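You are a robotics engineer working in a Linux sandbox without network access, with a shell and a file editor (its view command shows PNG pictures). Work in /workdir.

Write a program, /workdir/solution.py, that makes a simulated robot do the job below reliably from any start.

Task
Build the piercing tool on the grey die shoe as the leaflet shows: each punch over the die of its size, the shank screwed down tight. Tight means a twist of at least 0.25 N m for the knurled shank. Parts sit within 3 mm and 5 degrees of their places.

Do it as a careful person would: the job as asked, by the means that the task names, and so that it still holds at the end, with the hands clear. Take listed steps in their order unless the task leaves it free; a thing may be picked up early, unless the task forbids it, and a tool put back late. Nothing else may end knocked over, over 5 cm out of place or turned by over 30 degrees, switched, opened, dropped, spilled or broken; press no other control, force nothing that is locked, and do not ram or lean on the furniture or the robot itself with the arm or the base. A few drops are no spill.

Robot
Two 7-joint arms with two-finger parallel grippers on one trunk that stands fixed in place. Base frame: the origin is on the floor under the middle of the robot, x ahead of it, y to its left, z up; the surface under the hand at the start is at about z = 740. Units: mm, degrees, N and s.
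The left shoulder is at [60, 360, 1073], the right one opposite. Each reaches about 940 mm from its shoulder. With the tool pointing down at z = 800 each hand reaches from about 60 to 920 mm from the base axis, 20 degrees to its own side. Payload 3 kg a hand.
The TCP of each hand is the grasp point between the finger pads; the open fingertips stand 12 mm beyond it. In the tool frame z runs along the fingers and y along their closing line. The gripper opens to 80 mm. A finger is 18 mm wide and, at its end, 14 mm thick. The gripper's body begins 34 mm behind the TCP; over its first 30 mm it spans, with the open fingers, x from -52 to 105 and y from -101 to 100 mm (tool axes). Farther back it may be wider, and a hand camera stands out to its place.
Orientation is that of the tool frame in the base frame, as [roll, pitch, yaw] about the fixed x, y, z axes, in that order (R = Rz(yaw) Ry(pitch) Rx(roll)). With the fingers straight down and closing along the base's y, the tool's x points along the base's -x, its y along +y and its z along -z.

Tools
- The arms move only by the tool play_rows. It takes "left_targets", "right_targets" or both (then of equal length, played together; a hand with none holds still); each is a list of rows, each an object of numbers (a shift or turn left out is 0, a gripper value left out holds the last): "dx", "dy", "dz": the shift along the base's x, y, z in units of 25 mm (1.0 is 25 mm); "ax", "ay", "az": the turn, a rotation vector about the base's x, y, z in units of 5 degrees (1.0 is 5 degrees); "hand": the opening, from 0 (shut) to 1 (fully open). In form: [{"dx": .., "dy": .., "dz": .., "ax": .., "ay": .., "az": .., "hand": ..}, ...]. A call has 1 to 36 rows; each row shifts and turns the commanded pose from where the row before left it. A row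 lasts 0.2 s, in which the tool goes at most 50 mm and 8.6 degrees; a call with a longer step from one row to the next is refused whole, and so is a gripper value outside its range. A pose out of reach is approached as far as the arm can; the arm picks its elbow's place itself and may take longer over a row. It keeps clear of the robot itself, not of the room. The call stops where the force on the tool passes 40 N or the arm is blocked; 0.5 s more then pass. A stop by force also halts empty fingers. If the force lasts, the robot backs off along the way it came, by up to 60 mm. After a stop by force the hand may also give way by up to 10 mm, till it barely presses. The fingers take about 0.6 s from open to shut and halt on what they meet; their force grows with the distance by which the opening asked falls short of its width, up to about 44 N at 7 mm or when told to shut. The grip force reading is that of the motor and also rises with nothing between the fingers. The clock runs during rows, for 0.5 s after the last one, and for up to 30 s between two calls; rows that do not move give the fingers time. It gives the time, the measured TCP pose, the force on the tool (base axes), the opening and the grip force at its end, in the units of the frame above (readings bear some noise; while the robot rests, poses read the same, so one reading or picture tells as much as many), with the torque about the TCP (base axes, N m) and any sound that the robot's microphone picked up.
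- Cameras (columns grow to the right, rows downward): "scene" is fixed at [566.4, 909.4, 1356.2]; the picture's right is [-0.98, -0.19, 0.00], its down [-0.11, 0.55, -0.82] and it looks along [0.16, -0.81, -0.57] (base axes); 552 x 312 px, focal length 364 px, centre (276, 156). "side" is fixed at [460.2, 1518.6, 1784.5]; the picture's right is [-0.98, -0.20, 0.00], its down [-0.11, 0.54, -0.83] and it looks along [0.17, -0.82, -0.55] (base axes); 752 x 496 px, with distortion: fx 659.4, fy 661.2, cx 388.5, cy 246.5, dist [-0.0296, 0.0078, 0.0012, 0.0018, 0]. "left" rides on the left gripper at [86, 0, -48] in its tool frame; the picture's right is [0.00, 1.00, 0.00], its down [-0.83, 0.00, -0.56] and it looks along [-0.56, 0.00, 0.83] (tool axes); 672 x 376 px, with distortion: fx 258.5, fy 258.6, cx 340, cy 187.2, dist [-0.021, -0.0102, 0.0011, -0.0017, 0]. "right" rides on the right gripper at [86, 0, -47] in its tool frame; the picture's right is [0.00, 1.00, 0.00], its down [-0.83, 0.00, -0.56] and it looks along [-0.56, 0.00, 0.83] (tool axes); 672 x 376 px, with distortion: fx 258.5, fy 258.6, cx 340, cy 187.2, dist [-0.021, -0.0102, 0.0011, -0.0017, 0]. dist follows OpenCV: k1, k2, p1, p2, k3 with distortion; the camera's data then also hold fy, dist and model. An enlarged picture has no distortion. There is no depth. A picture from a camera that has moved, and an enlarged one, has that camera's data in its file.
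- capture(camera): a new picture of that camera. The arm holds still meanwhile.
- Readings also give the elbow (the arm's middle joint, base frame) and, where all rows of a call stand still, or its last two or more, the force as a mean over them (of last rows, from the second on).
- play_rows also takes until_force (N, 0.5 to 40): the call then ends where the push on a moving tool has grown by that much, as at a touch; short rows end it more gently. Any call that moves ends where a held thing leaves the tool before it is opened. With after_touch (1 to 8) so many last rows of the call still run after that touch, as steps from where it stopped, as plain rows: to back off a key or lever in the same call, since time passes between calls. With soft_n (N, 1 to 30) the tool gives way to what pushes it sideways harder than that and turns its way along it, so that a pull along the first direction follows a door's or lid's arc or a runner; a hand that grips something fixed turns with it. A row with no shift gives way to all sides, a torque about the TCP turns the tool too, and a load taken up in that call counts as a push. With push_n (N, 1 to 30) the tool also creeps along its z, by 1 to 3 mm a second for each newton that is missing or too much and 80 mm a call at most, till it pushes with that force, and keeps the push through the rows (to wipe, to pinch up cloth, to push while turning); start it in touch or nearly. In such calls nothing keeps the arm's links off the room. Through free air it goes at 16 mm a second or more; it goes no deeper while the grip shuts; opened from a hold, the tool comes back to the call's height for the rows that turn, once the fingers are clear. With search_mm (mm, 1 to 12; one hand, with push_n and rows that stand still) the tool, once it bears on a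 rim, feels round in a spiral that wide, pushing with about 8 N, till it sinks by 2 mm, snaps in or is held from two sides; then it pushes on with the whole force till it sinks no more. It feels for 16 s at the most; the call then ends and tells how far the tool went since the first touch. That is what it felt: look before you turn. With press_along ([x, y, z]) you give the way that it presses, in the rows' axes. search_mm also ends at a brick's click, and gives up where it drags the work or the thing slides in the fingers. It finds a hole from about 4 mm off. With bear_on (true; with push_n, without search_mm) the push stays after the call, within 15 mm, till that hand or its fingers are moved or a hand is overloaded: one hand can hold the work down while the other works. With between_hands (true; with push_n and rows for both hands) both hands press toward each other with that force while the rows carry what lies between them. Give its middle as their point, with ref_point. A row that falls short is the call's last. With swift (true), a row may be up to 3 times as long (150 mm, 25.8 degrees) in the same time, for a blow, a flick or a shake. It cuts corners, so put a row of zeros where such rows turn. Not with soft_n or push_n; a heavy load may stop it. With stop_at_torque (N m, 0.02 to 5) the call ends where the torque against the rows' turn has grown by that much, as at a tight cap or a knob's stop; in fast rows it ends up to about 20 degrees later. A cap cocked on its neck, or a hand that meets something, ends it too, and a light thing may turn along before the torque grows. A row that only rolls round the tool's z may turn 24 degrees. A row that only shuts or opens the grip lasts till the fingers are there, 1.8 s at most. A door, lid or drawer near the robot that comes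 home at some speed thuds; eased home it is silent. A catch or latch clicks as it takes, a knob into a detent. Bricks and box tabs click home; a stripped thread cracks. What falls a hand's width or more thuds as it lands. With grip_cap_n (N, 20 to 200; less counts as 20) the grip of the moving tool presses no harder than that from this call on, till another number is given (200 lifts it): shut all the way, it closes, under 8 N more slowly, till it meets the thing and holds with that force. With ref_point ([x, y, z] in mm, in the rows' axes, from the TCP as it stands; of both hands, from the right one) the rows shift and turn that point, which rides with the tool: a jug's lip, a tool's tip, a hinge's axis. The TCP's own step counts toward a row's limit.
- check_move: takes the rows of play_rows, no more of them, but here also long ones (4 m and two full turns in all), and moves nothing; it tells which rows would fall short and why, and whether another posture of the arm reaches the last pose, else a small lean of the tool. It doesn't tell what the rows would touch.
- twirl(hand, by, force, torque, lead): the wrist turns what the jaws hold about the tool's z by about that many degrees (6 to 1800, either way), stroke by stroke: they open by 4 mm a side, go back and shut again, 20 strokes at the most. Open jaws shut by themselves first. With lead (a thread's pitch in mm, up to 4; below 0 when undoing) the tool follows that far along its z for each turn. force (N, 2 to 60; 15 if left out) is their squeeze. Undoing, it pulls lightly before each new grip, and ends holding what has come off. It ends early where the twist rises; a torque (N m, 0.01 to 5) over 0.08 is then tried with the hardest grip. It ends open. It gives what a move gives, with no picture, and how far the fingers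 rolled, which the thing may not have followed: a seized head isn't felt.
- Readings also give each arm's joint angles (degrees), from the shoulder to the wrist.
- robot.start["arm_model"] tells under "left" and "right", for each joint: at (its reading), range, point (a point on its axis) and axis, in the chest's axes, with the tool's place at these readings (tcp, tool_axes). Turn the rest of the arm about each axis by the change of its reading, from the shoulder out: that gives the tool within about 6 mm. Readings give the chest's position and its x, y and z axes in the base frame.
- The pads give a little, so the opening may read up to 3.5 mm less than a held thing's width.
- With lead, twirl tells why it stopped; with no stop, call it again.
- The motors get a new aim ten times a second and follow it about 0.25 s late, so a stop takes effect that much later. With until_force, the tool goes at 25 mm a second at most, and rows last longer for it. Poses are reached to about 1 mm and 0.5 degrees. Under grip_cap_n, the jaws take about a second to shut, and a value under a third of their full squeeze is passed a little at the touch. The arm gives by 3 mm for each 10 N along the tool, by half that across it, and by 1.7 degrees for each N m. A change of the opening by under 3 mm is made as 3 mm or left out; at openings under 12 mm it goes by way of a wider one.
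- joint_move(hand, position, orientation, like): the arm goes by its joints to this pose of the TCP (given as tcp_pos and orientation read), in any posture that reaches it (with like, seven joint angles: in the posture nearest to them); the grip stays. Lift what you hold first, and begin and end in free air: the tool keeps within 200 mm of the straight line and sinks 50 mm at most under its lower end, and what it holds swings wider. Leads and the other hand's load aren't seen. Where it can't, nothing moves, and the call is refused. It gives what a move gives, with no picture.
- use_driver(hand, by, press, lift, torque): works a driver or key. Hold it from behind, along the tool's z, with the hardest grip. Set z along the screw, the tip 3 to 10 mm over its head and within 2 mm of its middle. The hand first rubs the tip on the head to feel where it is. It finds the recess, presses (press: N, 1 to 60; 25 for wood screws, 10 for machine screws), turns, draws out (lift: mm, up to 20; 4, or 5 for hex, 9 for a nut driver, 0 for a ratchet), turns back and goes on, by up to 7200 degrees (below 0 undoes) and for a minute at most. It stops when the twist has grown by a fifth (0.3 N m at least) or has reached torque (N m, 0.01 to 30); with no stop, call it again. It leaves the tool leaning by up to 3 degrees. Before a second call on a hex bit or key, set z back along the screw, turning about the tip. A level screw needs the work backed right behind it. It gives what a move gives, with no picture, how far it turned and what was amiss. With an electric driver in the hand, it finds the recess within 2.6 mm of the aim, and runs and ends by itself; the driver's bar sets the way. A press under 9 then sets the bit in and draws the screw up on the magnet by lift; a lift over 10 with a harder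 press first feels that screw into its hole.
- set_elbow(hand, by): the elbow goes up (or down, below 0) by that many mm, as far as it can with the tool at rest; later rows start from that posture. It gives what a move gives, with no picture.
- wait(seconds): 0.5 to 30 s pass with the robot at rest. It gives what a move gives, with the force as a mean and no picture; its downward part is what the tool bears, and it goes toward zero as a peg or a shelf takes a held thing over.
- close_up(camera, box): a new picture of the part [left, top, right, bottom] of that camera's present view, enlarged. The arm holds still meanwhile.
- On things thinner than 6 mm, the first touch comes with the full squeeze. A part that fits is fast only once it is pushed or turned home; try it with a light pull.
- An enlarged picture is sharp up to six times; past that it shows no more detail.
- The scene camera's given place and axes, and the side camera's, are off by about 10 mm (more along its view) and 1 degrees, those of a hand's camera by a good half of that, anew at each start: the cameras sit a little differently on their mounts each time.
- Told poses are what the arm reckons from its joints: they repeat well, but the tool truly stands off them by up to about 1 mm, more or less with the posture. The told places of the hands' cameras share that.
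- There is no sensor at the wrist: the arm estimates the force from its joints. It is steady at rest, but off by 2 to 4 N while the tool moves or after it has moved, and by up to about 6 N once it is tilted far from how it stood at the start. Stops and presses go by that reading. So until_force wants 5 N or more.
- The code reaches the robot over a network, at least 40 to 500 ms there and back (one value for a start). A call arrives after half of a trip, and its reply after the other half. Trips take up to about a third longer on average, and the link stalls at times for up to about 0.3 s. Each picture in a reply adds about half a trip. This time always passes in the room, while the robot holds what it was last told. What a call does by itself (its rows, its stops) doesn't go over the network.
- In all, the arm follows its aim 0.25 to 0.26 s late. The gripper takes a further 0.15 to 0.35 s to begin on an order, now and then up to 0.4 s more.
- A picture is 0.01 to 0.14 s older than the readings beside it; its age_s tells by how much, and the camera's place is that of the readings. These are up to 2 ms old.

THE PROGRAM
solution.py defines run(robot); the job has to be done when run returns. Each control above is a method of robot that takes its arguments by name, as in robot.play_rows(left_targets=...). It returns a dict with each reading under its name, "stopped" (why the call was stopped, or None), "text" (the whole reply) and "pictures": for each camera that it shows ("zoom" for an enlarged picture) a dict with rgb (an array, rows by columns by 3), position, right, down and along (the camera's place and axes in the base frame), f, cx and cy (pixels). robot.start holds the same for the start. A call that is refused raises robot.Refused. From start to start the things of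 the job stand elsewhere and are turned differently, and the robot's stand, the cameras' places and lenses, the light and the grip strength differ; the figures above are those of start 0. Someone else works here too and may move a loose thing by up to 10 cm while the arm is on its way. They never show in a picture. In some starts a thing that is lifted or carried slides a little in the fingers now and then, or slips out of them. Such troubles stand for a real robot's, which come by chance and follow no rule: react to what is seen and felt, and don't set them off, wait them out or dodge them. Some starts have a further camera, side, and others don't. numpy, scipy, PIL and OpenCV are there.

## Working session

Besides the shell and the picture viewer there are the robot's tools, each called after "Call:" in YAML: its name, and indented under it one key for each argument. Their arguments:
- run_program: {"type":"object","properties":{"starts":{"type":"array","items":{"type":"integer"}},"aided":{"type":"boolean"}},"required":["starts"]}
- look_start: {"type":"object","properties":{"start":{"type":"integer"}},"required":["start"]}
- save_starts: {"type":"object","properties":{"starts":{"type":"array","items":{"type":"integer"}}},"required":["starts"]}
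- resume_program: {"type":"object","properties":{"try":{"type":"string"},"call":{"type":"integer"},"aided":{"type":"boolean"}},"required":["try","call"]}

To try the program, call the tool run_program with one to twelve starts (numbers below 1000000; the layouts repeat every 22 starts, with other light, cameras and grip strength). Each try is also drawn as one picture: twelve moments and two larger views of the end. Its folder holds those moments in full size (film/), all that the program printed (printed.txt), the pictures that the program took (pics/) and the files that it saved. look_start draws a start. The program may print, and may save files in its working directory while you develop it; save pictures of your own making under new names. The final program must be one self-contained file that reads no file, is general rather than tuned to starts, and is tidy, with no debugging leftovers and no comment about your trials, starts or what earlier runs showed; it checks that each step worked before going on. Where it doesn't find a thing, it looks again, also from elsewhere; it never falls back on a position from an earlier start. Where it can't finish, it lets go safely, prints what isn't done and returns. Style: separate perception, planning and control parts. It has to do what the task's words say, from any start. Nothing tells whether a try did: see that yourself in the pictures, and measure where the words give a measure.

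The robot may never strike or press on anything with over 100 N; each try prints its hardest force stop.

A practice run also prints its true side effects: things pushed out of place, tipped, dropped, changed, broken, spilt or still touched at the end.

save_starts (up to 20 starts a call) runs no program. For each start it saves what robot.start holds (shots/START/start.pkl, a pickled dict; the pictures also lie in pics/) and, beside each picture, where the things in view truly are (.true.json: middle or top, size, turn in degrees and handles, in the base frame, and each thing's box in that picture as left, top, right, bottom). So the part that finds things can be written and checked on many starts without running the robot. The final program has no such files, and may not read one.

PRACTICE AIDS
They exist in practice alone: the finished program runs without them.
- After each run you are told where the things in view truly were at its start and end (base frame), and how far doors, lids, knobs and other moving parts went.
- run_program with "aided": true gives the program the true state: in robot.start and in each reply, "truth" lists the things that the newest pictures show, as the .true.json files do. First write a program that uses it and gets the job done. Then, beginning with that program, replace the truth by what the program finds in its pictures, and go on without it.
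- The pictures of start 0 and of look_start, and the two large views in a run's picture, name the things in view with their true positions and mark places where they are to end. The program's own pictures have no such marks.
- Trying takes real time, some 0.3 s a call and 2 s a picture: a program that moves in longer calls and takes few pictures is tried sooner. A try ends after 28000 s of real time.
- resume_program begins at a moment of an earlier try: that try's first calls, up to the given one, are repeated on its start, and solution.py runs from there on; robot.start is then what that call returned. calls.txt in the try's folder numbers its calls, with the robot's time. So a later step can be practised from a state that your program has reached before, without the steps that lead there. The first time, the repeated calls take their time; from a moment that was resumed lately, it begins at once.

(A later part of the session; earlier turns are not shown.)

```bash
cd /workdir && cat src/b_parts.py
```

```text
# ----------------------------------------------------------------------------------------------
# The parts, the leaflet's steps and what is known of the bench
# ----------------------------------------------------------------------------------------------

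@dataclass
class Tint:
    """A colour as the logarithms of red/green, blue/green and green, less those of the wood."""
    mean: tuple
    tolerance: tuple

    def likeness(self, tones):
        return np.exp(-0.5 * (((tones - self.mean) / self.tolerance) ** 4).sum(-1))


WOOD = Tint((0.0, 0.0, -0.25), (0.11, 0.19, 0.9))
STEEL = Tint((-0.19, 0.36, 0.2), (0.16, 0.18, 0.7))
DARK_GREY = Tint((-0.23, 0.42, -0.35), (0.16, 0.2, 0.4))
LIGHT_GREY = Tint((-0.16, 0.27, 0.25), (0.12, 0.13, 0.35))
PAPER = Tint((-0.15, 0.25, 0.4), (0.09, 0.11, 0.35))
BLACK = Tint((-0.19, 0.37, -1.1), (0.2, 0.22, 0.6))
YELLOW = Tint((-0.01, -0.45, 0.1), (0.16, 0.25, 0.7))
GOLD = Tint((0.1, -0.7, -0.1), (0.25, 0.5, 0.9))
RED = Tint((0.8, 0.25, -0.88), (0.4, 0.3, 0.7))
BLUE = Tint((-0.55, 0.9, -0.35), (0.42, 0.35, 0.7))


@dataclass(eq=False)
class Kind:
    name: str
    shape: object
    tint: Tint              # of the shape's upper face
    width: float = 0.0      # between the jaws
    grip: float = 0.0       # height of the TCP over the part's foot
    stand: float = 0.0      # height of its foot over the table, where it is kept
    force: float = 12.0     # the hardest push that it needs
    sure: float = 0.33      # the least share of its outline that has to show as edges
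    rests: tuple = ()       # the leans at which it can lie on the table
    grips: tuple = ()       # heights and widths at which it can be held when it lies, best first
    reversible: bool = False

    @property
    def squat(self):
        """Whether it rocks upright by itself when it is set down askew."""
        return self.shape.height < 2.5 * self.shape.radius and not self.stand


SHOE = Kind("die shoe", Slab(150, 76, 26, 8, [(-50, 8.25, 0.9), (-15, 9.25, 0.9), (15, 11.25, 0.9),
                                              (50, 8.25, 0.9)]), DARK_GREY, sure=0.42)
RACK = Kind("rack", Slab(210, 40, 24, 4, [], rings=[(-98, 3.2), (98, 3.2)]), LIGHT_GREY, sure=0.5)
SMALL_BUTTON = Kind("small die button", Turned([(8, 0), (9, 1), (9, 15.2), (8.35, 16)], bore=4.3), STEEL,
                    width=18, grip=20, force=30, rests=(90,), grips=((12, 18),), reversible=True)
LARGE_BUTTON = Kind("large die button", Turned([(10, 0), (11, 1), (11, 15.2), (10.35, 16)], bore=6.3), STEEL,
                    width=22, grip=20, force=30, rests=(90,), grips=((12, 22),), reversible=True)
PILLAR = Kind("guide pillar", Turned([(6.3, 0), (8, 3.3), (8, 88.8), (6.3, 92)]), STEEL,
              width=16, grip=80, stand=4, rests=(90,), grips=((78, 16), (62, 16), (46, 16)), reversible=True)
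STRIPPER = Kind("stripper plate",
                Slab(136, 44, 14, 7, [(-50, 8.6, 1), (-15, 4.6, 1), (15, 6.6, 1), (50, 8.6, 1)]),
                YELLOW, width=44, grip=17)
SPRING = Kind("die spring", Turned([(14.2, 0), (14.2, 32)], bore=8.8), BLUE,
              width=28.5, grip=28, rests=(90,), grips=((20, 28.5),), reversible=True)
TOP_PLATE = Kind("top plate",
                 Slab(136, 52, 16, 7, [(-50, 8.3, 1), (-15, 4.3, 0.8), (0, 5.3, 0.8), (15, 6.3, 0.8),
                                       (50, 8.3, 1)], rings=[(-50, 11.5), (50, 11.5)]),
                 RED, width=52, grip=16)
SMALL_PUNCH = Kind("small punch", Turned([(4, 0), (4, 57), (6.5, 57), (6.5, 65.4), (5.9, 66)]), BLACK,
                   width=13, grip=67, stand=4, rests=(87.5,), grips=((63.5, 13), (38, 8), (22, 8), (9, 8)))
LARGE_PUNCH = Kind("large punch", Turned([(6, 0), (6, 57), (8.5, 57), (8.5, 65.4), (7.9, 66)]), GOLD,
                   width=17, grip=67, stand=4, rests=(87.5,), grips=((63.5, 17), (38, 12), (22, 12), (9, 12)))
SHANK = Kind("shank", Turned([(5, 0), (5, 16.5), (23.8, 16.5), (23.8, 26), (12.5, 26), (12.5, 49), (11, 52)]),
             STEEL, width=25, grip=44, stand=6, rests=(41.3, 116.2, 180),
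             grips=((44, 25), (48, 25), (21.5, 47.6)))

SHOE_LUGS = Box((-97, -17, 0), (97, 17, 17))
SHANK_HOLDER = Box((-39, -21, 0), (39, 21, 22.5))
RACK_SLOTS = (-75, -25, 25, 75)
THREAD_PITCH, THREAD_TRAVEL, TIGHT = 1.5, 6.0, 0.25
KNURL_WIDTH, KNURL_GRIP = 47.6, 26.0


def leaflet_between(right, left, lean=30, unseen=30):
    """The leaflet on its stand, from the ends of its foot; a part that lies there may hide a little more."""
    x, y, _ = left - right
    pose = upright(right, -math.degrees(math.atan2(x, y))) @ frame(rotation=turn([0, lean, 0]))
    return Body([Box((0, -unseen, 0), (150, math.hypot(x, y) + unseen, 300))], pose)


@dataclass(eq=False)
class Step:
    """Where a part goes: along the shoe, and the height of its foot over the shoe's foot."""
    kind: Kind
    along: float
    entry: float            # where it meets its hole or its pillars
    rest: float             # where it ends
    guide: Kind = None      # the plate whose hole it goes into
    pressed: bool = False   # whether it goes the last of the way under the shut fingertips
    screw: float = 0.0      # by how much it is screwed in before the fingers let go


LEAFLET = [
    Step(LARGE_BUTTON, 15, entry=26, rest=10, guide=SHOE, pressed=True),
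    Step(SMALL_BUTTON, -15, entry=26, rest=10, guide=SHOE, pressed=True),
    Step(PILLAR, -50, entry=26, rest=6, guide=SHOE),
    Step(PILLAR, 50, entry=26, rest=6, guide=SHOE),
    Step(STRIPPER, 0, entry=98, rest=26),
    Step(SPRING, 50, entry=98, rest=40),
    Step(SPRING, -50, entry=98, rest=40),
    Step(TOP_PLATE, 0, entry=98, rest=72),
    Step(LARGE_PUNCH, 15, entry=88, rest=31, guide=TOP_PLATE, pressed=True),
    Step(SMALL_PUNCH, -15, entry=88, rest=31, guide=TOP_PLATE, pressed=True),
    Step(SHANK, 0, entry=88, rest=87, guide=TOP_PLATE, screw=80),
]


@dataclass(eq=False)
class Thing:
    kind: Kind
    pose: np.ndarray = None     # None while nobody knows where it is
    former: np.ndarray = None   # where it was before that
    trace: np.ndarray = None    # the point from which it went missing
    fitted: bool = False
    balked: list = field(default_factory=list)      # poses of the tool at which it could not be taken

    @property
    def body(self):
        return Body(self.kind.shape.solids, self.pose)

    def leave(self):
        self.former, self.trace, self.pose = self.pose, self.pose[:3, 3], None


@dataclass
class Berth:
    """A place to put a part."""
    pose: np.ndarray
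    depth: float = 0.0      # how far over that pose the part meets its hole or its pillars
    guide: Thing = None     # the plate whose hole it goes into
    pressed: bool = False
    screw: float = 0.0

    @property
    def mouth(self):
        return apply(self.pose, [0, 0, self.depth])

    def contains(self, pose):
        """Whether a part at this pose is in the berth, or lacks no more than the last push."""
        x, y, z = (pose - self.pose)[:3, 3]
        return stands(pose) and math.hypot(x, y) < 6 and -3 < z < (15 if self.pressed else 3)


class Bench:
    """Where everything was last seen."""

    def __init__(self):
        self.shoe, self.rack = Thing(SHOE), Thing(RACK)
        self.parts = [Thing(step.kind) for step in LEAFLET]
        self.holder = None      # the middle of the foot of the shank's holder
        self.leaflet = None     # its body, once that has been looked for

    @property
    def level(self):
        return TABLE_HEIGHT if self.shoe.pose is None else self.shoe.pose[2, 3]

    def known(self, but=None):
        things = [self.shoe, self.rack] + self.parts
        return [thing for thing in things if thing.pose is not None and thing is not but]

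    def unseen(self):
        return [thing for thing in [self.rack] + self.parts if thing.pose is None and thing.former is None]

    def screens(self, but=None):
        """What may hide a thing from a camera."""
        return [Body(thing.kind.shape.core, thing.pose) for thing in self.known(but)]

    def obstacles(self, but=None):
        """What a hand has to keep clear of."""
        bodies = [thing.body for thing in self.known(but)]
        if self.shoe.pose is not None:
            bodies.append(Body([SHOE_LUGS], self.shoe.pose))
        if self.holder is not None:
            bodies.append(Body([SHANK_HOLDER], upright(self.holder, yaw_of(self.shoe.pose))))
        return bodies

    def skyline(self):
        """The height over which nothing stands."""
        return max([span_of(thing.kind.shape, thing.pose)[1] for thing in self.known()] + [self.level + 100])

    def bears(self, shape, pose):
        """Whether a shape at this pose would rest on the table or on some thing, and not in it."""
        points = apply(pose, shape.hull)
        axis = apply(pose, line([0, 0, 0], UP * shape.height)[:, :3])
        girth = min(solid.radius for solid in shape.solids) if shape.round else 0
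        gaps = [points[:, 2].min() - self.level]
        gaps += [min(body.distance(points).min(), body.distance(axis).min() - girth) for body in self.obstacles()]
        inside = any(body.distance(middle_of(shape, pose)) < 0 for body in self.obstacles())
        return gaps[0] > -6 and min(gaps) < 6 and not inside

    def in_hole(self, pose):
        """Whether a part at this pose is held upright in a hole or on a pillar."""
        return stands(pose) and pose[2, 3] > self.level + 2

    def berth(self, step):
        guide = next((thing for thing in self.known() if thing.kind is step.guide), None)
        pose = self.shoe.pose @ frame([step.along, 0, step.rest])
        return Berth(pose, step.entry - step.rest, guide, step.pressed, step.screw)

    def home(self, kind, pose):
        """The berth of a loose part that stands or lies at this pose."""
        if not self.in_hole(pose) or not kind.stand:
            return Berth(pose)
        if kind is SHANK:
            return Berth(pose, SHANK_HOLDER.high[2] - SHANK.stand)
        return Berth(pose, RACK.shape.height - kind.stand, self.rack)

    def forget_loose_parts(self):
        self.rack.pose = self.holder = None
        for thing in self.parts:
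            if not thing.fitted:
                thing.pose = None
```

```bash
cd /workdir && cat src/g_task.py
```

```text
# ----------------------------------------------------------------------------------------------
# The job
# ----------------------------------------------------------------------------------------------

ATTEMPTS, MOST_MOVES = 10, 6
LOOKOUTS = [("left", (640, 280, 1020)), ("right", (640, -150, 1020)), ("left", (700, 100, 1000)),
            ("right", (660, -330, 1000)), ("left", (660, 470, 1000))]
PARKING = (680, 520, 1000)
FAR_VIEWS = [(40, 0, 210), (-60, 0, 210), (-170, 0, 210), (0, 0, 330), (-150, 25, 230), (-185, 40, 220)]
NEAR_VIEWS = [(-180, 35, 130), (-150, 42, 130), (-180, 0, 110), (0, 0, 110)]


def side_of(point):
    return "left" if point[1] > 0 else "right"


def lookouts_round(point):
    """The lookouts from which to search for something that went missing at this point, nearest first."""
    x, y, _ = point
    nearby = [(side_of(point), place) for place in ((np.clip(x - 110, 580, 700), y, 1000), (570, y, 1040))]
    return nearby + sorted(LOOKOUTS, key=lambda lookout: abs(lookout[1][1] - y))


@dataclass
class Hold:
    """A part in a hand."""
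    arm: Arm
    thing: Thing
    width: float
    pose: np.ndarray    # in the tool's frame
    home: Berth

    @property
    def kind(self):
        return self.thing.kind

    @property
    def firm(self):
        return self.arm.grips(self.width)

    def over(self, berth):
        """The height of the part over its place in the berth."""
        return (self.arm.pose @ self.pose)[2, 3] - berth.pose[2, 3]


class Job:
    def __init__(self, robot):
        link = Link(robot)
        self.arms = {side: Arm(link, side) for side in ("left", "right")}
        self.eyes = {arm: Eye(robot, arm) for arm in self.arms.values()}
        self.bench = Bench()
        self.sightings = []
        self.to_do = ["find the things", *(f"fit the {step.kind.name}" for step in LEAFLET), "tighten the shank"]

    def build(self):
        self.persist(self.survey)
        for step in LEAFLET:
            self.persist(self.fit, step)
        self.persist(self.tighten)

    def persist(self, action, *arguments):
        for attempt in range(1, ATTEMPTS + 1):
            try:
                action(*arguments)
                self.to_do.pop(0)
                return
            except Trouble as trouble:
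                if attempt == ATTEMPTS:
                    raise
                print(f"Trying again to {self.to_do[0]}: {trouble}.")

    # Getting about

    def go(self, arm, target, opening=None, load=()):
        """Takes a hand over all things to the target, once the other hand is out of the way."""
        for other in self.arms.values():
            if other is not arm:
                self.park(other)
        arm.travel(target, self.bench.skyline() + 22, opening, load)

    def park(self, arm):
        place = np.multiply(PARKING, [1, arm.reach.sign, 1])
        if np.linalg.norm(arm.pose[:3, 3] - place) > 20:
            arm.travel(arm.reach.stance(place, 0, 0), self.bench.skyline() + 60)

    def look_out(self, side, position):
        """Takes a camera to a lookout and gives its eye."""
        eye = self.eyes[self.arms[side]]
        self.go(eye.arm, frame(position, attitude(0, 0)), FULL_OPENING)
        eye.wood = wood_tone(eye.wide())
        return eye

    def look_across(self, eye, shape, pose, earlier, margin):
        """A close picture of the shape at this pose, from a side other than that of the earlier ones."""
        tool = other_viewpoint(eye, shape, pose, [view.eye for view in earlier], self.bench)
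        if tool is not None:
            self.go(eye.arm, tool, FULL_OPENING)
        return eye.close(shape, pose, margin)

    # Finding things

    def survey(self):
        """Finds the shoe, learns the cameras' mounts from it and finds the parts."""
        self.find_shoe()
        for views in (FAR_VIEWS, NEAR_VIEWS):
            for eye in self.eyes.values():
                self.sight_shoe(eye, views)
            self.bench.forget_loose_parts()
            self.search()

    def find_shoe(self):
        for side, position in LOOKOUTS:
            eye = self.look_out(side, position)
            if any(self.note_shoe(eye, rough) for rough in spot(eye.wide(), SHOE, TABLE_HEIGHT)):
                return
        raise Trouble("the die shoe is nowhere to be seen")

    def note_shoe(self, eye, rough):
        """Takes a picture of the shoe and lets it improve the shoe's pose and the cameras' mounts."""
        first = all(sighting.side != eye.side for sighting in self.sightings)
        view = eye.close(SHOE.shape, rough, 30 if first else 14)
        others = self.bench.screens(but=self.bench.shoe)
        match = fit_either_way(view, SHOE, rough, 24 if first else 10, others, lift=6)
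        if match.score < SHOE.sure:
            return False
        self.sightings.append(sighting_of(eye.side, view, match))
        self.bench.shoe.pose, mounts = calibrate(self.sightings)
        for each in self.eyes.values():
            each.mount = mounts[each.side]
        return True

    def sight_shoe(self, eye, views):
        shoe = self.bench.shoe
        for view in views:
            for tool in viewpoints(eye, apply(shoe.pose, [0, 0, SHOE.shape.height]), [view], self.bench):
                self.go(eye.arm, tool, FULL_OPENING)
                self.note_shoe(eye, shoe.pose)

    def search(self):
        """Looks from one place after another till every thing has been seen; doubtful ones count last."""
        for strictness, (side, position) in itertools.product((1.22, 1.04), LOOKOUTS):
            if self.bench.unseen():
                look_round(self.look_out(side, position), self.bench, strictness)

    def recover(self, thing):
        """Looks for a part that has been moved or has fallen, first where it went missing."""
        pose = self.look_in_hole(thing) if self.bench.in_hole(thing.former) else None
        best = Match(pose, 0.55 * thing.kind.sure if pose is None else 1.0)
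        for side, position in lookouts_round(thing.trace):
            if best.score < 0.9 * thing.kind.sure:
                best = self.look_about(self.look_out(side, position), thing, best)
        if best.pose is not None:
            thing.pose = come_to_rest(thing.kind, best.pose, self.bench.level)

    def look_in_hole(self, thing):
        eye, views = self.eyes[self.arms[side_of(thing.former[:3, 3])]], []
        while len(views) < 2:
            views.append(self.look_across(eye, thing.kind.shape, raised(thing.former, 20), views, 30))
        return find_in_hole(views, thing.kind, thing.former, self.bench.screens())

    def look_about(self, eye, thing, best):
        """The best match so far, or a better one that shows from here and from another side."""
        for lead in leads_to(eye, self.bench, thing)[:3]:
            if lead.score > 1.15 * best.score:
                view = self.look_across(eye, thing.kind.shape, lead.matches[0].pose, [lead.view], 30)
                if np.linalg.norm(view.eye - lead.view.eye) > 50:
                    best = best_of([best, follow_lead(view, thing.kind, lead, self.bench)])
        return best

    def at_hand(self, kind):
        """The loose parts of this kind."""
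        things = [thing for thing in self.bench.parts if thing.kind is kind and not thing.fitted]
        if any(thing in self.bench.unseen() for thing in things):
            self.bench.forget_loose_parts()
            self.search()
        for thing in things:
            if thing.pose is None and thing.former is not None:
                self.recover(thing)
        things = [thing for thing in things if thing.pose is not None]
        if not things:
            raise Trouble(f"the {kind.name} is nowhere to be seen")
        return things

    # Fitting a part

    def fit(self, step):
        berth = self.bench.berth(step)
        move = self.deliver(step.kind, berth)
        move.thing.pose = berth.pose
        if not self.seats(move.arm, move.thing, berth):
            move.thing.leave()
            raise Trouble(f"the {step.kind.name} does not sit in its place")
        move.thing.fitted = True

    def deliver(self, kind, berth):
        """Fetches a part of this kind and lets go of it in the berth; a fallen one is righted first."""
        for _ in range(MOST_MOVES):
            things = self.at_hand(kind)
            for thing in things:
                if berth.contains(thing.pose):
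                    return self.return_to(thing, berth)
            move = plan_next_move(self.arms.values(), things, berth, self.bench)
            if move.arm is None:
                things[0].leave()
                raise Trouble(f"no hand can take the {kind.name}")
            hold = self.take(move)
            self.carry(hold, move.berth)
            if move.berth is berth:
                return move
            hold.thing.pose = rocked(kind, move.berth.pose)
            hold.arm.rise(hold.arm.height + 40)
        raise Trouble(f"the {kind.name} cannot be righted")

    def return_to(self, thing, berth):
        move = plan_return(self.arms.values(), thing, berth, self.bench)
        if move.arm is None:
            raise Trouble(f"no hand can get to the {thing.kind.name}")
        self.go(move.arm, raised(move.tool, 30), move.opening)
        return move

    def take(self, move):
        arm, thing, kind = move.arm, move.thing, move.thing.kind
        eye, others = self.eyes[arm], self.bench.screens(but=thing)
        thing.pose = move.grip.pose
        above = span_of(kind.shape, thing.pose)[1] + finger_drop(move.tool) + 10 - move.tool[2, 3]
        self.go(arm, raised(move.tool, above), move.opening)
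        pose = look_again(eye, thing, 6, others)
        if pose is None:
            thing.leave()
            raise Trouble(f"the {kind.name} is not where it was")
        tool = pose @ inverse(thing.pose) @ move.tool
        thing.pose = pose
        try:
            arm.settle(raised(tool, above), within=0.6)
            arm.move(tool, pace=5, until_force=14)
            arm.settle(tool, within=0.5)
            arm.grip(move.grip.width)
            if not arm.grips(move.grip.width):
                raise Trouble(f"the jaws did not close on the {kind.name}")
        except Trouble:
            thing.balked.append(tool)
            thing.leave()
            arm.set_jaws(move.opening)
            arm.rise(tool[2, 3] + above)
            raise
        thing.pose = pose = swung(pose, move.grip.skew, tool)
        seen = look_again(eye, thing, 2, others)
        held = inverse(arm.pose) @ pose if seen is None else inverse(eye.tool) @ seen
        hold = Hold(arm, thing, move.grip.width, held, self.bench.home(kind, pose))
        thing.leave()
        return hold

    def carry(self, hold, berth):
        """Lifts the part and puts it in the berth, or else back where it came from."""
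        try:
            hold.arm.rise(hold.arm.height + 26, pace=7)
            self.place(hold, berth)
        except Trouble:
            if hold.firm:
                self.put_back(hold)
            hold.thing.trace = hold.arm.pose[:3, 3]
            raise

    def put_back(self, hold):
        try:
            self.place(hold, hold.home)
            hold.thing.pose = hold.home.pose
        except Trouble:
            hold.arm.let_go()
        hold.arm.rise(hold.arm.height + 40)

    def place(self, hold, berth):
        """Puts the part in the berth. One that was lifted lying may have sagged in the jaws unseen."""
        for attempts_left, sag in ((2, 0), (1, 3.5), (0, -3.5)):
            try:
                self.bring(hold, berth, 0 if stands(hold.home.pose) else sag)
                self.insert(hold, berth)
                return
            except Trouble as trouble:
                if not attempts_left or not hold.firm:
                    raise
                print(f"Aiming again: {trouble}.")
                hold.arm.rise(hold.arm.height + berth.depth + 9 - hold.over(berth), pace=7)

    def bring(self, hold, berth, sag):
        """Carries the part to just over its berth, allowing for a foot that has sagged by that much."""
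        arm, kind = hold.arm, hold.kind
        for _ in range(3):
            _, planned = plan_placing(arm.reach, kind, hold.width, hold.pose, berth, self.bench, self.bench.obstacles())
            if planned is None:
                raise Trouble(f"the {kind.name} cannot be brought to its place as it is held")
            self.go(arm, raised(planned, berth.depth + LONGEST_SLIDE), load=[apply(hold.pose, kind.shape.hull)])
            goal = planned @ hold.pose
            self.check_hold(hold)
            tool = goal @ inverse(hold.pose)
            if max(gap_between(tool, planned)) < 5:
                break
        if berth.guide is not None:
            tool = shifted(tool, offset_of_mouth(self.eyes[arm], berth, hold, self.bench))
        arm.settle(shifted(tool, (berth.depth + 2.5) * UP + sag * np.cross(UP, tool[:3, 1])))

    def check_hold(self, hold):
        """Checks that the part is still in the hand, and notes how it sits there now."""
        if not hold.firm:
            raise Trouble(f"the {hold.kind.name} slipped out of the fingers")
        view = self.eyes[hold.arm].close(hold.kind.shape, hold.arm.pose @ hold.pose, 14)
        match = fit_held(view, hold.kind, hold.pose)
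        if match.score > hold.kind.sure:
            hold.pose = inverse(view.tool) @ match.pose

    def insert(self, hold, berth):
        """Works the part in, eases the push off in any case, and lets go if the part is in."""
        try:
            self.work_in(hold, berth)
        finally:
            hold.arm.push(1)
        hold.arm.set_jaws(hold.width + RELEASE)

    def work_in(self, hold, berth):
        """Takes the part in as far as the fingers can."""
        arm, kind = hold.arm, hold.kind
        seated = raised(arm.pose, -hold.over(berth))
        lowest = lowest_hold(berth, seated)[2, 3] - seated[2, 3]
        on_rim = berth.depth - 1.2 if berth.depth > 5 else berth.depth + 2
        force = light = max(6.0, arm.reading("ft_force")[2] + 5)
        arm.push(light)
        if berth.depth and hold.over(berth) > on_rim:
            if not arm.feel_for_hole(light + 2, 3) or hold.over(berth) > on_rim:
                raise Trouble(f"the {kind.name} does not find its way in")
        while berth.depth and hold.over(berth) > lowest + 1.2 and force < kind.force + light:
            before = hold.over(berth)
            if before > lowest + 12:
                straight = frame(berth.mouth, seated[:3, :3]) @ frame(-apply(inverse(arm.pose), berth.mouth))
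                arm.lower(straight, before - lowest - 3)
            arm.push(force)
            force += 6 * (before - hold.over(berth) < 3)
        if berth.depth > 5 and hold.over(berth) > lowest + max(12, 0.4 * berth.depth):
            raise Trouble(f"the {kind.name} is stuck on its way in")
        if berth.screw:
            arm.screw_on(berth.screw, light)

    def seats(self, arm, thing, berth):
        """Presses the part home where it needs that, and tells whether it is seen to sit in its berth."""
        stance = arm.pose
        if berth.pressed and not any(self.press(arm, stance, thing) < 1.5 for _ in range(4)):
            return False
        if self.sits(arm, thing, berth):
            return True
        if thing.kind is SPRING or berth.pressed or berth.screw:
            return False
        return self.press(arm, stance, thing) < 1.5 and self.sits(arm, thing, berth)

    def press(self, arm, stance, thing):
        """Presses the part to its pose with the shut fingertips; tells how far it stands too high."""
        tilt = tilt_of(stance)
        tool = frame(apply(thing.pose, [0, 0, thing.kind.shape.height]),
                     attitude(heading_of(stance), tilt * (abs(tilt) > 5)))
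        tool = tool @ frame(-lowest_edge(tool))
        arm.rise(max(tool[2, 3] + 24, arm.height + 10))
        if gap_between(arm.pose, tool)[1] > 15:
            self.go(arm, raised(tool, 30))
        arm.move(raised(tool, 22), opening=0)
        arm.settle(raised(tool, 17), within=0.6)
        for force in range(10, int(thing.kind.force) + 1, 10):
            arm.push(force, arm.height - tool[2, 3])
            if arm.height < tool[2, 3] + 0.6:
                break
        if arm.height > tool[2, 3] + 4:
            arm.feel_for_hole(10, 3)
            arm.push(thing.kind.force)
        proud = arm.height - tool[2, 3]
        arm.back_off()
        return proud

    def sits(self, arm, thing, berth):
        """Rises and looks whether the part sits at its pose, if need be from other sides too.

        More has to show of a part that is pressed in, since its empty hole looks somewhat like it.
        """
        kind, eye, views = thing.kind, self.eyes[arm], []
        sure = kind.sure * (1.25 if berth.pressed else 1)
        arm.rise(max(span_of(kind.shape, thing.pose)[1] + 50, berth.mouth[2] + 30), pace=15)
        arm.set_jaws(min(FULL_OPENING, kind.width + 36))
        while len(views) < 3:
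            views.append(self.look_across(eye, kind.shape, thing.pose, views, 10) if views
                         else eye.close(kind.shape, thing.pose, 10))
            match = fit_resting(views[-1], kind, thing.pose, 3, self.bench.screens(but=thing))
            shift, spin = gap_between(match.pose, thing.pose)
            if match.score > sure and shift < 3 and (spin < 4 or kind.shape.round):
                return True
        return False

    # Tightening the shank

    def tighten(self):
        """Runs the shank nearly down by its spigot, feels how far down it is and wrings it by its knurl."""
        shank = next(thing for thing in self.bench.parts if thing.kind is SHANK)
        seat = Berth(raised(self.bench.berth(LEAFLET[-1]).pose, -THREAD_TRAVEL))
        point = apply(shank.pose, [0, 0, SHANK.grip])
        arm = max(self.arms.values(), key=lambda arm: arm.reach.spare(arm.reach.stance(point, 0, 0)))
        proud = shank.pose[2, 3] - seat.pose[2, 3]
        if proud > THREAD_PITCH:
            wound_back = TWISTS.mean() + arm.reach.sign * LONGEST_STROKE / 2
            self.reach_round(arm, shank, arm.reach.stance(point, wound_back, 0), SHANK.width)
            arm.run_down(SHANK.width, proud / THREAD_PITCH * 360 - LEAFLET[-1].screw - WRING_STROKE / 5)
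            shank.pose = seat.pose
            proud = self.press(arm, frame(point, attitude(heading_of(arm.pose), 0)), shank)
            shank.pose = raised(seat.pose, np.clip(proud, 0, THREAD_TRAVEL))
        if proud > THREAD_PITCH:
            raise Trouble(f"the shank stands {proud:.1f} mm too high")
        tools = [seat.pose @ frame([0, 0, KNURL_GRIP], attitude(heading + WRING_STROKE / 2, 0))
                 for heading in (0, 180)]
        self.reach_round(arm, shank, min(tools, key=arm.reach.strain), KNURL_WIDTH)
        torque = arm.wring(KNURL_WIDTH, 2 * TIGHT)
        if torque < 1.35 * TIGHT:
            raise Trouble(f"the shank took only {torque:.2f} N m")
        shank.pose = seat.pose
        if not self.sits(arm, shank, seat):
            raise Trouble("the shank is not seen screwed down")
        print(f"The shank is tightened with {torque:.2f} N m.")

    def reach_round(self, arm, shank, tool, width):
        """Puts the open jaws round the shank where it is that wide."""
        above = span_of(SHANK.shape, shank.pose)[1] + FINGERTIP + 10 - tool[2, 3]
        self.go(arm, raised(tool, above), width + 14)
        pose = look_again(self.eyes[arm], shank, 3, self.bench.screens(but=shank))
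        if pose is None:
            raise Trouble("the shank is not seen in its hole")
        tool = shifted(tool, (pose - shank.pose)[:3, 3])
        arm.settle(raised(tool, above))
        arm.move(tool, pace=5, until_force=14)
        arm.settle(tool)

    def clear(self):
        for arm in self.arms.values():
            try:
                arm.let_go()
                self.park(arm)
            except Trouble as trouble:
                print(f"The {arm.side} hand is not parked: {trouble}.")


def run(robot):
    job = Job(robot)
    try:
        job.build()
    except (Trouble, robot.Refused) as trouble:
        print(f"Stopped: {trouble}. Not done: {', '.join(job.to_do)}.")
    else:
        print("The piercing tool is built and its shank is tight.")
    job.clear()
```

```bash
cd /workdir && cat src/e_planning.py
```

```text
# ----------------------------------------------------------------------------------------------
# Planning: what an arm reaches, and how a hand takes and places a part
# ----------------------------------------------------------------------------------------------

FINGERS_DOWN = np.diag([-1.0, 1.0, -1.0])
FINGERTIP, FINGER_HALF_WIDTH, FULL_OPENING = 12.0, 9.0, 80.0
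FINGER = [(9, 0, 14.5, -8, 12), (10, 3, 20, -16, -8), (11, 5, 28, -34, -16)]
PALM = [Box((-22, -101, -100), (22, 101, -34)), Box((-38, -95, -155), (38, 95, -90)),
        Box((-52, -17, -80), (-22, 17, -37)), Box((22, -8, -90), (50, 8, -60)),
        Box((50, -8, -75), (70, 8, -48)), Box((70, -24, -72), (105, 24, -34))]
RELEASE = 8
TWISTS = np.arange(-190, 91, 10)
TILTS = (0, 8, 16, 22, 28, 33, 38, 43, 48)
FALLEN_TILTS = (0, 12, -12, 20, -20, 28, 35, 40, 44)
SKEWS = [sign * skew for skew in range(8, 41, 4) for sign in (1, -1)]
PLAYS = ((14, 0), (10, 3), (6, 8))      # room between the open jaws and the part, and its risk


class Trouble(Exception):
    """A step did not go as it should."""


def finger_solids(opening, padding=0.0):
    boxes = []
    for half_width, inner, outer, back, front in FINGER:
        for side in (-1, 1):
            ys = sorted(side * (opening / 2 + y) for y in (inner - padding / 3, outer + padding))
            boxes.append(Box((-half_width - padding, ys[0], back - padding), (half_width + padding, ys[1], front)))
    return boxes


@functools.cache
def hand_skin(opening):
    return np.vstack([box.skin(4.5) for box in finger_solids(opening)] + [box.skin(8) for box in PALM])


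def attitude(heading, tilt):
    """The tool's rotation: a heading of 0 has the camera at the robot's side, a tilt raises it."""
    return turn([0, 0, heading]) @ turn([0, tilt, 0]) @ FINGERS_DOWN


def heading_of(tool):
    return math.degrees(math.atan2(-tool[0, 1], tool[1, 1]))


def tilt_of(tool):
    return math.degrees(math.atan2(tool[2, 0], -tool[2, 2]))


def lowest_edge(tool):
    """The middle of the shut fingertips' lowest edge or face, in the tool's frame."""
    return np.array([-FINGER_HALF_WIDTH * np.clip(tool[2, 0] / 0.08, -1, 1), 0, FINGERTIP])


def finger_drop(tool):
    """How far the fingertips reach below the TCP."""
    return FINGERTIP * abs(tool[2, 2]) + FINGER_HALF_WIDTH * abs(tool[2, 0])


def swung(pose, angle, tool):
    """The pose, turned about the vertical through the tool's TCP."""
    return nudged(pose, np.r_[0, 0, 0, UP * angle], tool[:3, 3])


def hang(tool, load):
    """How far the hand and the points of its load reach below the TCP."""
    return tool[2, 3] - apply(tool, np.vstack([hand_skin(FULL_OPENING), *load]))[:, 2].min()


class Reach:
    """Where one arm can put its tool."""

    STRETCH, WRIST_OFFSET, HAND_LENGTH = 719.3, 88.0, 207.0

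    def __init__(self, start, side):
        self.sign = 1 if side == "left" else -1
        self.shoulder = np.add(start["chest position"], start["arm_model"][side]["point"][0])

    def azimuth(self, position):
        return math.degrees(math.atan2(position[1] - self.shoulder[1], position[0] - self.shoulder[0]))

    def twist(self, tool):
        """About the angle of the arm's last joint."""
        return wrap(self.sign * (heading_of(tool) - self.azimuth(tool[:3, 3])) + 45) - 45

    def stance(self, position, twist, tilt):
        return frame(position, attitude(self.azimuth(position) + self.sign * twist, tilt))

    def spare(self, tool):
        """By how much the arm could stretch farther."""
        axis = tool[:3, 2]
        way = self.shoulder - (tool[:3, 3] - self.HAND_LENGTH * axis)
        along = way @ axis
        return self.STRETCH - math.hypot(along, np.linalg.norm(way - along * axis) - self.WRIST_OFFSET)

    def strain(self, tool, rise=0.0):
        """The cost of working at this pose and up to that far over it; infinite if out of reach."""
        spare = min(self.spare(tool), self.spare(raised(tool, rise)))
        twist, slant = self.twist(tool), angle_between(tool[:3, 2], -UP)
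        if spare < 3 or slant > 56 or not TWISTS[0] - 3 < twist < TWISTS[-1] + 5:
            return math.inf
        lean = tool[:2, 2]
        askew = np.linalg.norm(lean - np.linalg.norm(lean) * unit(tool[:2, 3] - self.shoulder[:2]))
        return (1.5 * max(0, 16 - spare) + 0.2 * max(0, abs(twist + 50) - 125) + 0.01 * abs(twist)
                + max(0, slant - 45) + 25 * askew)

    def path(self, start, end, pace):
        """The poses of the rows from start to end, drawn in where they would be out of reach."""
        headings = [self.azimuth(pose[:3, 3]) + self.sign * self.twist(pose) for pose in (start, end)]
        leans = [turn([0, 0, -heading]) @ pose[:3, :3] for heading, pose in zip(headings, (start, end))]
        lean = turn_vector(leans[1] @ leans[0].T)
        spare = min(10, self.spare(start) - 0.5, self.spare(end) - 0.5)
        count = math.ceil(max(np.linalg.norm(end[:3, 3] - start[:3, 3]) / pace, 1,
                              (abs(headings[1] - headings[0]) + np.linalg.norm(lean) / 2) / 8))
        while True:
            poses = [start]
            for part in np.arange(1, count + 1) / count:
                rotation = turn([0, 0, np.interp(part, [0, 1], headings)]) @ turn(part * lean) @ leans[0]
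                pose = frame(start[:3, 3] + part * (end[:3, 3] - start[:3, 3]), rotation)
                while self.spare(pose) < spare:
                    pose[:2, 3] += 0.5 * unit(self.shoulder[:2] - pose[:2, 3])
                poses.append(pose)
            if all(shift <= pace + 1 and spin < 8.3 for shift, spin in map(gap_between, poses, poses[1:])):
                return poses[1:]
            count += 1


def crowding(tool, opening, bench, obstacles):
    """The cost of having the hand here among the obstacles; infinite if it would touch one.

    The leaflet, which gives way, is taken to lean back from just behind the farthest of them till it is seen.
    """
    points = apply(tool, hand_skin(opening))
    heights = points[:, 2] - bench.level
    if bench.leaflet is None:
        far_side = max([body.pose[0, 3] for body in obstacles] + [tool[0, 3]]) + 30
        grazing = 0.6 * (points[:, 0] - far_side - 0.6 * heights).max()
    else:
        grazing = 2.5 * (10 - bench.leaflet.distance(points).min())
    points = points[points[:, 2] < bench.skyline() + 10]
    near = [body for body in obstacles if len(points) and np.linalg.norm(body.pose[:2, 3] - tool[:2, 3]) < 230]
    gap = min([body.distance(points).min() for body in near] + [heights.min() + 3])
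    return math.inf if min(gap, heights.min()) < 0.5 else 30 / gap + max(grazing, 0)


def viewpoints(eye, point, views, bench):
    """The tool's poses for those (twist, tilt, distance) views of a point that the arm can safely take."""
    reach = eye.arm.reach
    tools = [eye.viewpoint(point, reach.stance(point, twist, tilt)[:3, :3], distance)
             for twist, tilt, distance in views]
    return [tool for tool in tools
            if reach.strain(tool) + crowding(tool, FULL_OPENING, bench, bench.obstacles()) < 16]


def other_viewpoint(eye, shape, pose, earlier, bench):
    """The tool's pose for a clear, slanting view of a shape, unlike those from the earlier places; or None."""
    point, axis = middle_of(shape, pose), pose[:3, 2]
    points = apply(pose, shape.hull[::8])
    screens = [body for body in bench.obstacles() if body.pose is not pose]

    def worth(tool):
        place = apply(tool @ eye.on_tool, [0, 0, 0])
        ray, rays = place - point, [other - point for other in earlier]
        hidden = np.any([body.blocks(points, place) for body in screens], 0).mean()
        apart = min([angle_between(ray, other) for other in rays] + [50])
        around = min([angle_between(np.cross(axis, ray), np.cross(axis, other)) for other in rays] + [40])
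        slant = min(angle_between(ray, axis), angle_between(ray, -axis), 30)
        return apart + 0.5 * around + 2 * slant - 60 * hidden - 0.3 * angle_between(ray, UP)

    for distance in (170, 250):
        tools = viewpoints(eye, point, itertools.product(range(-180, 91, 30), (-12, 0, 20, 38), [distance]), bench)
        if tools:
            return max(tools, key=worth)
    return None


@dataclass
class Grip:
    """A way to hold a part."""
    cost: float
    width: float
    pose: np.ndarray        # of the part, taken either end up if its ends are alike
    tools: list             # poses of the tool that hold it alike
    skew: float = 0.0       # by how much the closing jaws swing it round on the table

    @property
    def held(self):
        return inverse(self.tools[0]) @ swung(self.pose, self.skew, self.tools[0])

    @property
    def span(self):
        """The least opening that goes round the part."""
        skew = math.radians(abs(self.skew))
        return self.width / math.cos(skew) + 2.7 * FINGER_HALF_WIDTH * math.tan(skew)


def standing_grips(reach, kind, pose):
    if kind.shape.round:
        point = apply(pose, [0, 0, kind.grip])
        return [Grip(0.6 * tilt + 15 * abs(aside), kind.width, pose,
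                     [reach.stance(point, twist, tilt) @ frame([aside, 0, 0]) for twist in TWISTS])
                for tilt in TILTS for aside in (0, -4, 4)]
    return [Grip(0.8 * abs(tilt) + 0.3 * abs(along), kind.width, pose,
                 [pose @ frame([along, 0, kind.grip], attitude(heading, tilt))])
            for heading in (0, 180) for tilt in (0, -6, 6, -12, 12) for along in (0, -14, 14, -7, 7)]


def fallen_grips(kind, pose, level):
    """Ways to hold a round part that does not stand: by its sides or by its ends, with level jaws."""
    shape, lean, body = kind.shape, lean_of(pose), Body(kind.shape.solids, pose)
    headings = bearing_of(pose) + np.arange(0, 360, 180 if lean < 172 else 30)
    places = [(3 * rank, width, apply(pose, [0, 0, height]), headings)
              for rank, (height, width) in enumerate(kind.grips)]
    if abs(lean - 90) < 5 and shape.height < FULL_OPENING - 10:
        places += [(8 + abs(aside), shape.height, middle_of(shape, pose) + aside * pose[:3, 1], headings + 90)
                   for aside in (0, -5, 5)]
    for (cost, width, point, headings), tilt in itertools.product(places, FALLEN_TILTS):
        for heading in headings:
            tool = frame(point, attitude(heading, tilt))
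            tool = raised(tool, max(0, level + 1.5 + finger_drop(tool) - point[2]))
            way = [apply(raised(tool, up), hand_skin(width + (6 if up else 3))) for up in (0, 8, 16, 24)]
            if body.distance(np.vstack(way)).min() > 0.5:
                yield Grip(cost + 0.15 * abs(tilt), width, pose, [tool])


def grips_of(reach, thing, level):
    kind = thing.kind
    if stands(thing.pose) or not kind.shape.round:
        return standing_grips(reach, kind, thing.pose)
    poses = [thing.pose] + [end_for_end(kind.shape, thing.pose)] * kind.reversible
    return [grip for pose in poses for grip in fallen_grips(kind, pose, level)]


def skewed_grips(grips, thing, bench):
    """These grips of a slim, lying part with the jaws askew, where it has room to swing into line with them."""
    obstacles = bench.obstacles(but=thing)
    slim = [grip for grip in grips if grip.width < 2 * FINGER_HALF_WIDTH and not stands(grip.pose)]
    for grip, skew in itertools.product(slim, SKEWS):
        tool = swung(grip.tools[0], skew, grip.tools[0])
        points = apply(swung(grip.pose, skew, tool), thing.kind.shape.hull)
        if min(body.distance(points).min() for body in obstacles) > 0:
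            yield Grip(grip.cost + abs(skew) / 2, grip.width, grip.pose, [tool], skew)


def lowest_hold(berth, tool):
    """The tool's pose over a berth at which the part is in as far as the fingers can take it."""
    return raised(tool, berth.pressed * max(0, berth.mouth[2] + finger_drop(tool) - tool[2, 3]))


def plan_placing(reach, kind, width, held, berth, bench, obstacles):
    """The cost and the tool's pose of the best way to hold the part in its berth."""
    best = (math.inf, None)
    level_jaws = 90 - math.degrees(math.atan2(held[1, 1], held[1, 0]))
    for spin in level_jaws + np.arange(0, 360, 10) if kind.shape.round else [0]:
        tool = spun(berth.pose, spin) @ inverse(held)
        cost = reach.strain(tool, berth.depth + 20) + 100 * abs(tool[2, 1])
        if berth.screw:
            cost = max(cost, reach.strain(spun(berth.pose, spin - berth.screw) @ inverse(held)))
        if cost < best[0] and abs(tool[2, 1]) < 0.14:
            lowest = raised(lowest_hold(berth, tool), 5 * berth.pressed)
            cost += crowding(lowest, width + RELEASE, bench, obstacles)
            best = min(best, (cost, tool), key=lambda option: option[0])
    return best


def leaves_foot_free(kind, grip):
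    """Whether enough of the part sticks out beyond the fingers to go into its place."""
    tool = inverse(grip.held)
    return tool[2, 3] - finger_drop(tool) > 0.55 * (kind.grip - FINGERTIP)


@dataclass
class Move:
    """Which arm takes which part, how, and where to."""
    cost: float
    arm: object = None
    thing: Thing = None
    grip: Grip = None
    tool: np.ndarray = None
    opening: float = None
    berth: Berth = None


def cheapest(moves):
    return min(moves, key=lambda move: move.cost)


def bad_luck(thing, tool):
    """The cost of taking the thing much as it could not be taken before."""
    gaps = [gap_between(tool, other) for other in thing.balked]
    return sum(max(0, 45 - spin) for shift, spin in gaps if shift < 25)


def plan_move(arm, thing, grips, berth, bench, best, extra=0.0):
    """The best way for the arm to take the thing to the berth, unless the best so far is cheaper."""
    obstacles = bench.obstacles(but=thing)
    for grip in sorted(grips, key=lambda grip: grip.cost):
        cost = extra + grip.cost
        strains = [arm.reach.strain(tool, 60) + bad_luck(thing, tool) for tool in grip.tools]
        if cost + min(strains) >= best.cost:
            continue
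        cost += plan_placing(arm.reach, thing.kind, grip.width, grip.held, berth, bench, obstacles)[0]
        for (strain, tool), (play, risk) in itertools.product(zip(strains, grip.tools), PLAYS):
            if cost + strain + risk < best.cost:
                total = cost + strain + risk + crowding(tool, grip.span + play, bench, obstacles)
                best = cheapest([best, Move(total, arm, thing, grip, tool, grip.span + play, berth)])
    return best


def plan_return(arms, thing, berth, bench):
    """The best way for a hand to get back to a thing that is in its berth already."""
    moves, obstacles = [], bench.obstacles(but=thing)
    for arm in arms:
        for grip in standing_grips(arm.reach, thing.kind, berth.pose):
            cost, tool = plan_placing(arm.reach, thing.kind, grip.width, grip.held, berth, bench, obstacles)
            moves.append(Move(grip.cost + cost, arm, thing, grip, tool, grip.width + RELEASE, berth))
    return cheapest([Move(math.inf)] + moves)


def stopovers(reach, thing, bench):
    """Berths on a free patch of the table from which a part is easier to take, each with its cost.

    The part is set down as upright as it can be, and leaning toward the arm.
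    """
    kind, obstacles = thing.kind, bench.obstacles(but=thing)

    def next_grip(place):
        return reach.stance(place + UP * 17, -165, 44)

    def tightness(place):
        room = min(body.distance(place) for body in obstacles)
        return crowding(next_grip(place), 40, bench, obstacles) + 600 / np.clip(room, 1, 130)

    def berth(lean):
        pose = laid(kind.shape, place, heading_of(next_grip(place)), lean)
        return Berth(shifted(pose, (place - apply(pose, [0, 0, kind.grip])) * [1, 1, 0]))

    patch = itertools.product((680, 640, 720), reach.sign * np.arange(255, 481, 45))
    place = min((np.array([x, y, bench.level]) for x, y in patch), key=tightness)
    leans = [(0, askew) for askew in (0, 10, 20, 30) if kind.squat]
    leans += [(rest, askew) for rest in kind.rests for askew in (0, 10, 20) if rest < 180]
    return [(30 + 0.6 * rest + 0.4 * askew, berth(rest + askew)) for rest, askew in leans]


def rocked(kind, pose):
    """The pose to which a part rocks back when it is let go at a stopover."""
    lean, points = lean_of(pose), apply(pose, kind.shape.hull)
    rest = max(rest for rest in (0, *kind.rests) if rest < lean + 1)
    return nudged(pose, np.r_[0, 0, 0, pose[:3, 1] * (rest - lean)], points[points[:, 2].argmin()])


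def plan_among(options, berth, bench):
    """The best move with these (arm, thing, grips): straight to the berth, or to a stopover."""
    best = Move(math.inf)
    for arm, thing, grips in options:
        best = plan_move(arm, thing, [grip for grip in grips if leaves_foot_free(thing.kind, grip)], berth, bench, best)
    for arm, thing, grips in options:
        if best.arm is None or not stands(thing.pose):
            for extra, stopover in stopovers(arm.reach, thing, bench):
                best = plan_move(arm, thing, grips, stopover, bench, best, extra)
    return best


def plan_next_move(arms, things, berth, bench):
    """The best move toward filling the berth with one of the things; with the jaws askew only for want of another."""
    options = [(arm, thing, grips_of(arm.reach, thing, bench.level)) for arm in arms for thing in things]
    best = plan_among(options, berth, bench)
    if best.arm is None:
        options = [(arm, thing, list(skewed_grips(grips, thing, bench))) for arm, thing, grips in options]
        best = plan_among(options, berth, bench)
    return best
```

```bash
cd /workdir && awk '$2>255 && $2<345' runs/072_start234/calls.txt | tr '\n' ';' | cut -c1-2500; ls runs/072_start234/pics | grep png | sed -n 60,110p | tr '\n' ' '
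```

```text
149 258.0 s play_rows;150 260.7 s play_rows;151 262.7 s play_rows;152 263.9 s play_rows;153 264.9 s play_rows;154 266.1 s play_rows;155 268.0 s play_rows;156 268.1 s close_up;157 275.6 s play_rows;158 275.8 s close_up;159 277.0 s play_rows;160 279.4 s play_rows;161 280.5 s play_rows;162 281.5 s play_rows;163 284.6 s play_rows;164 284.7 s close_up;165 286.4 s play_rows;166 288.8 s play_rows;167 295.4 s play_rows;168 299.1 s play_rows;169 299.2 s close_up;170 301.7 s play_rows;171 301.8 s close_up;172 306.1 s play_rows;173 309.9 s play_rows;174 310.1 s capture;175 310.2 s capture;176 311.5 s close_up;177 312.4 s close_up;178 312.9 s close_up;179 313.8 s close_up;180 315.6 s play_rows;181 315.8 s capture;182 315.9 s capture;183 317.1 s close_up;184 318.0 s close_up;185 318.5 s close_up;186 319.6 s close_up;187 321.6 s play_rows;188 321.7 s capture;189 321.9 s capture;190 323.1 s close_up;191 323.8 s close_up;192 324.7 s close_up;193 328.3 s play_rows;194 331.3 s play_rows;195 331.5 s capture;196 331.7 s capture;197 332.9 s close_up;198 333.4 s close_up;199 334.3 s close_up;200 337.7 s play_rows;201 340.1 s play_rows;202 340.2 s capture;203 340.4 s capture;204 341.6 s close_up;205 342.6 s close_up;206 343.1 s close_up;207 344.0 s close_up;
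102_zoom.png 103_zoom.png 104_zoom.png 108_zoom.png 116_zoom.png 119_zoom.png 120_zoom.png 143_zoom.png 145_zoom.png 152_zoom.png 155_zoom.png 156_zoom.png 184_zoom.png 187_zoom.png 194_zoom.png 199_zoom.png 202_zoom.png 205_left.png 206_left.png 207_zoom.png 208_zoom.png 209_zoom.png 210_zoom.png 212_left.png 213_left.png 214_zoom.png 215_zoom.png 217_zoom.png 218_zoom.png 220_left.png 221_left.png 222_zoom.png 223_zoom.png 224_zoom.png 227_right.png 228_right.png 229_zoom.png 230_zoom.png 231_zoom.png 235_left.png 236_left.png 237_zoom.png 238_zoom.png 239_zoom.png 240_zoom.png 243_right.png 244_right.png 245_zoom.png 246_zoom.png 247_zoom.png 250_left.png 
```

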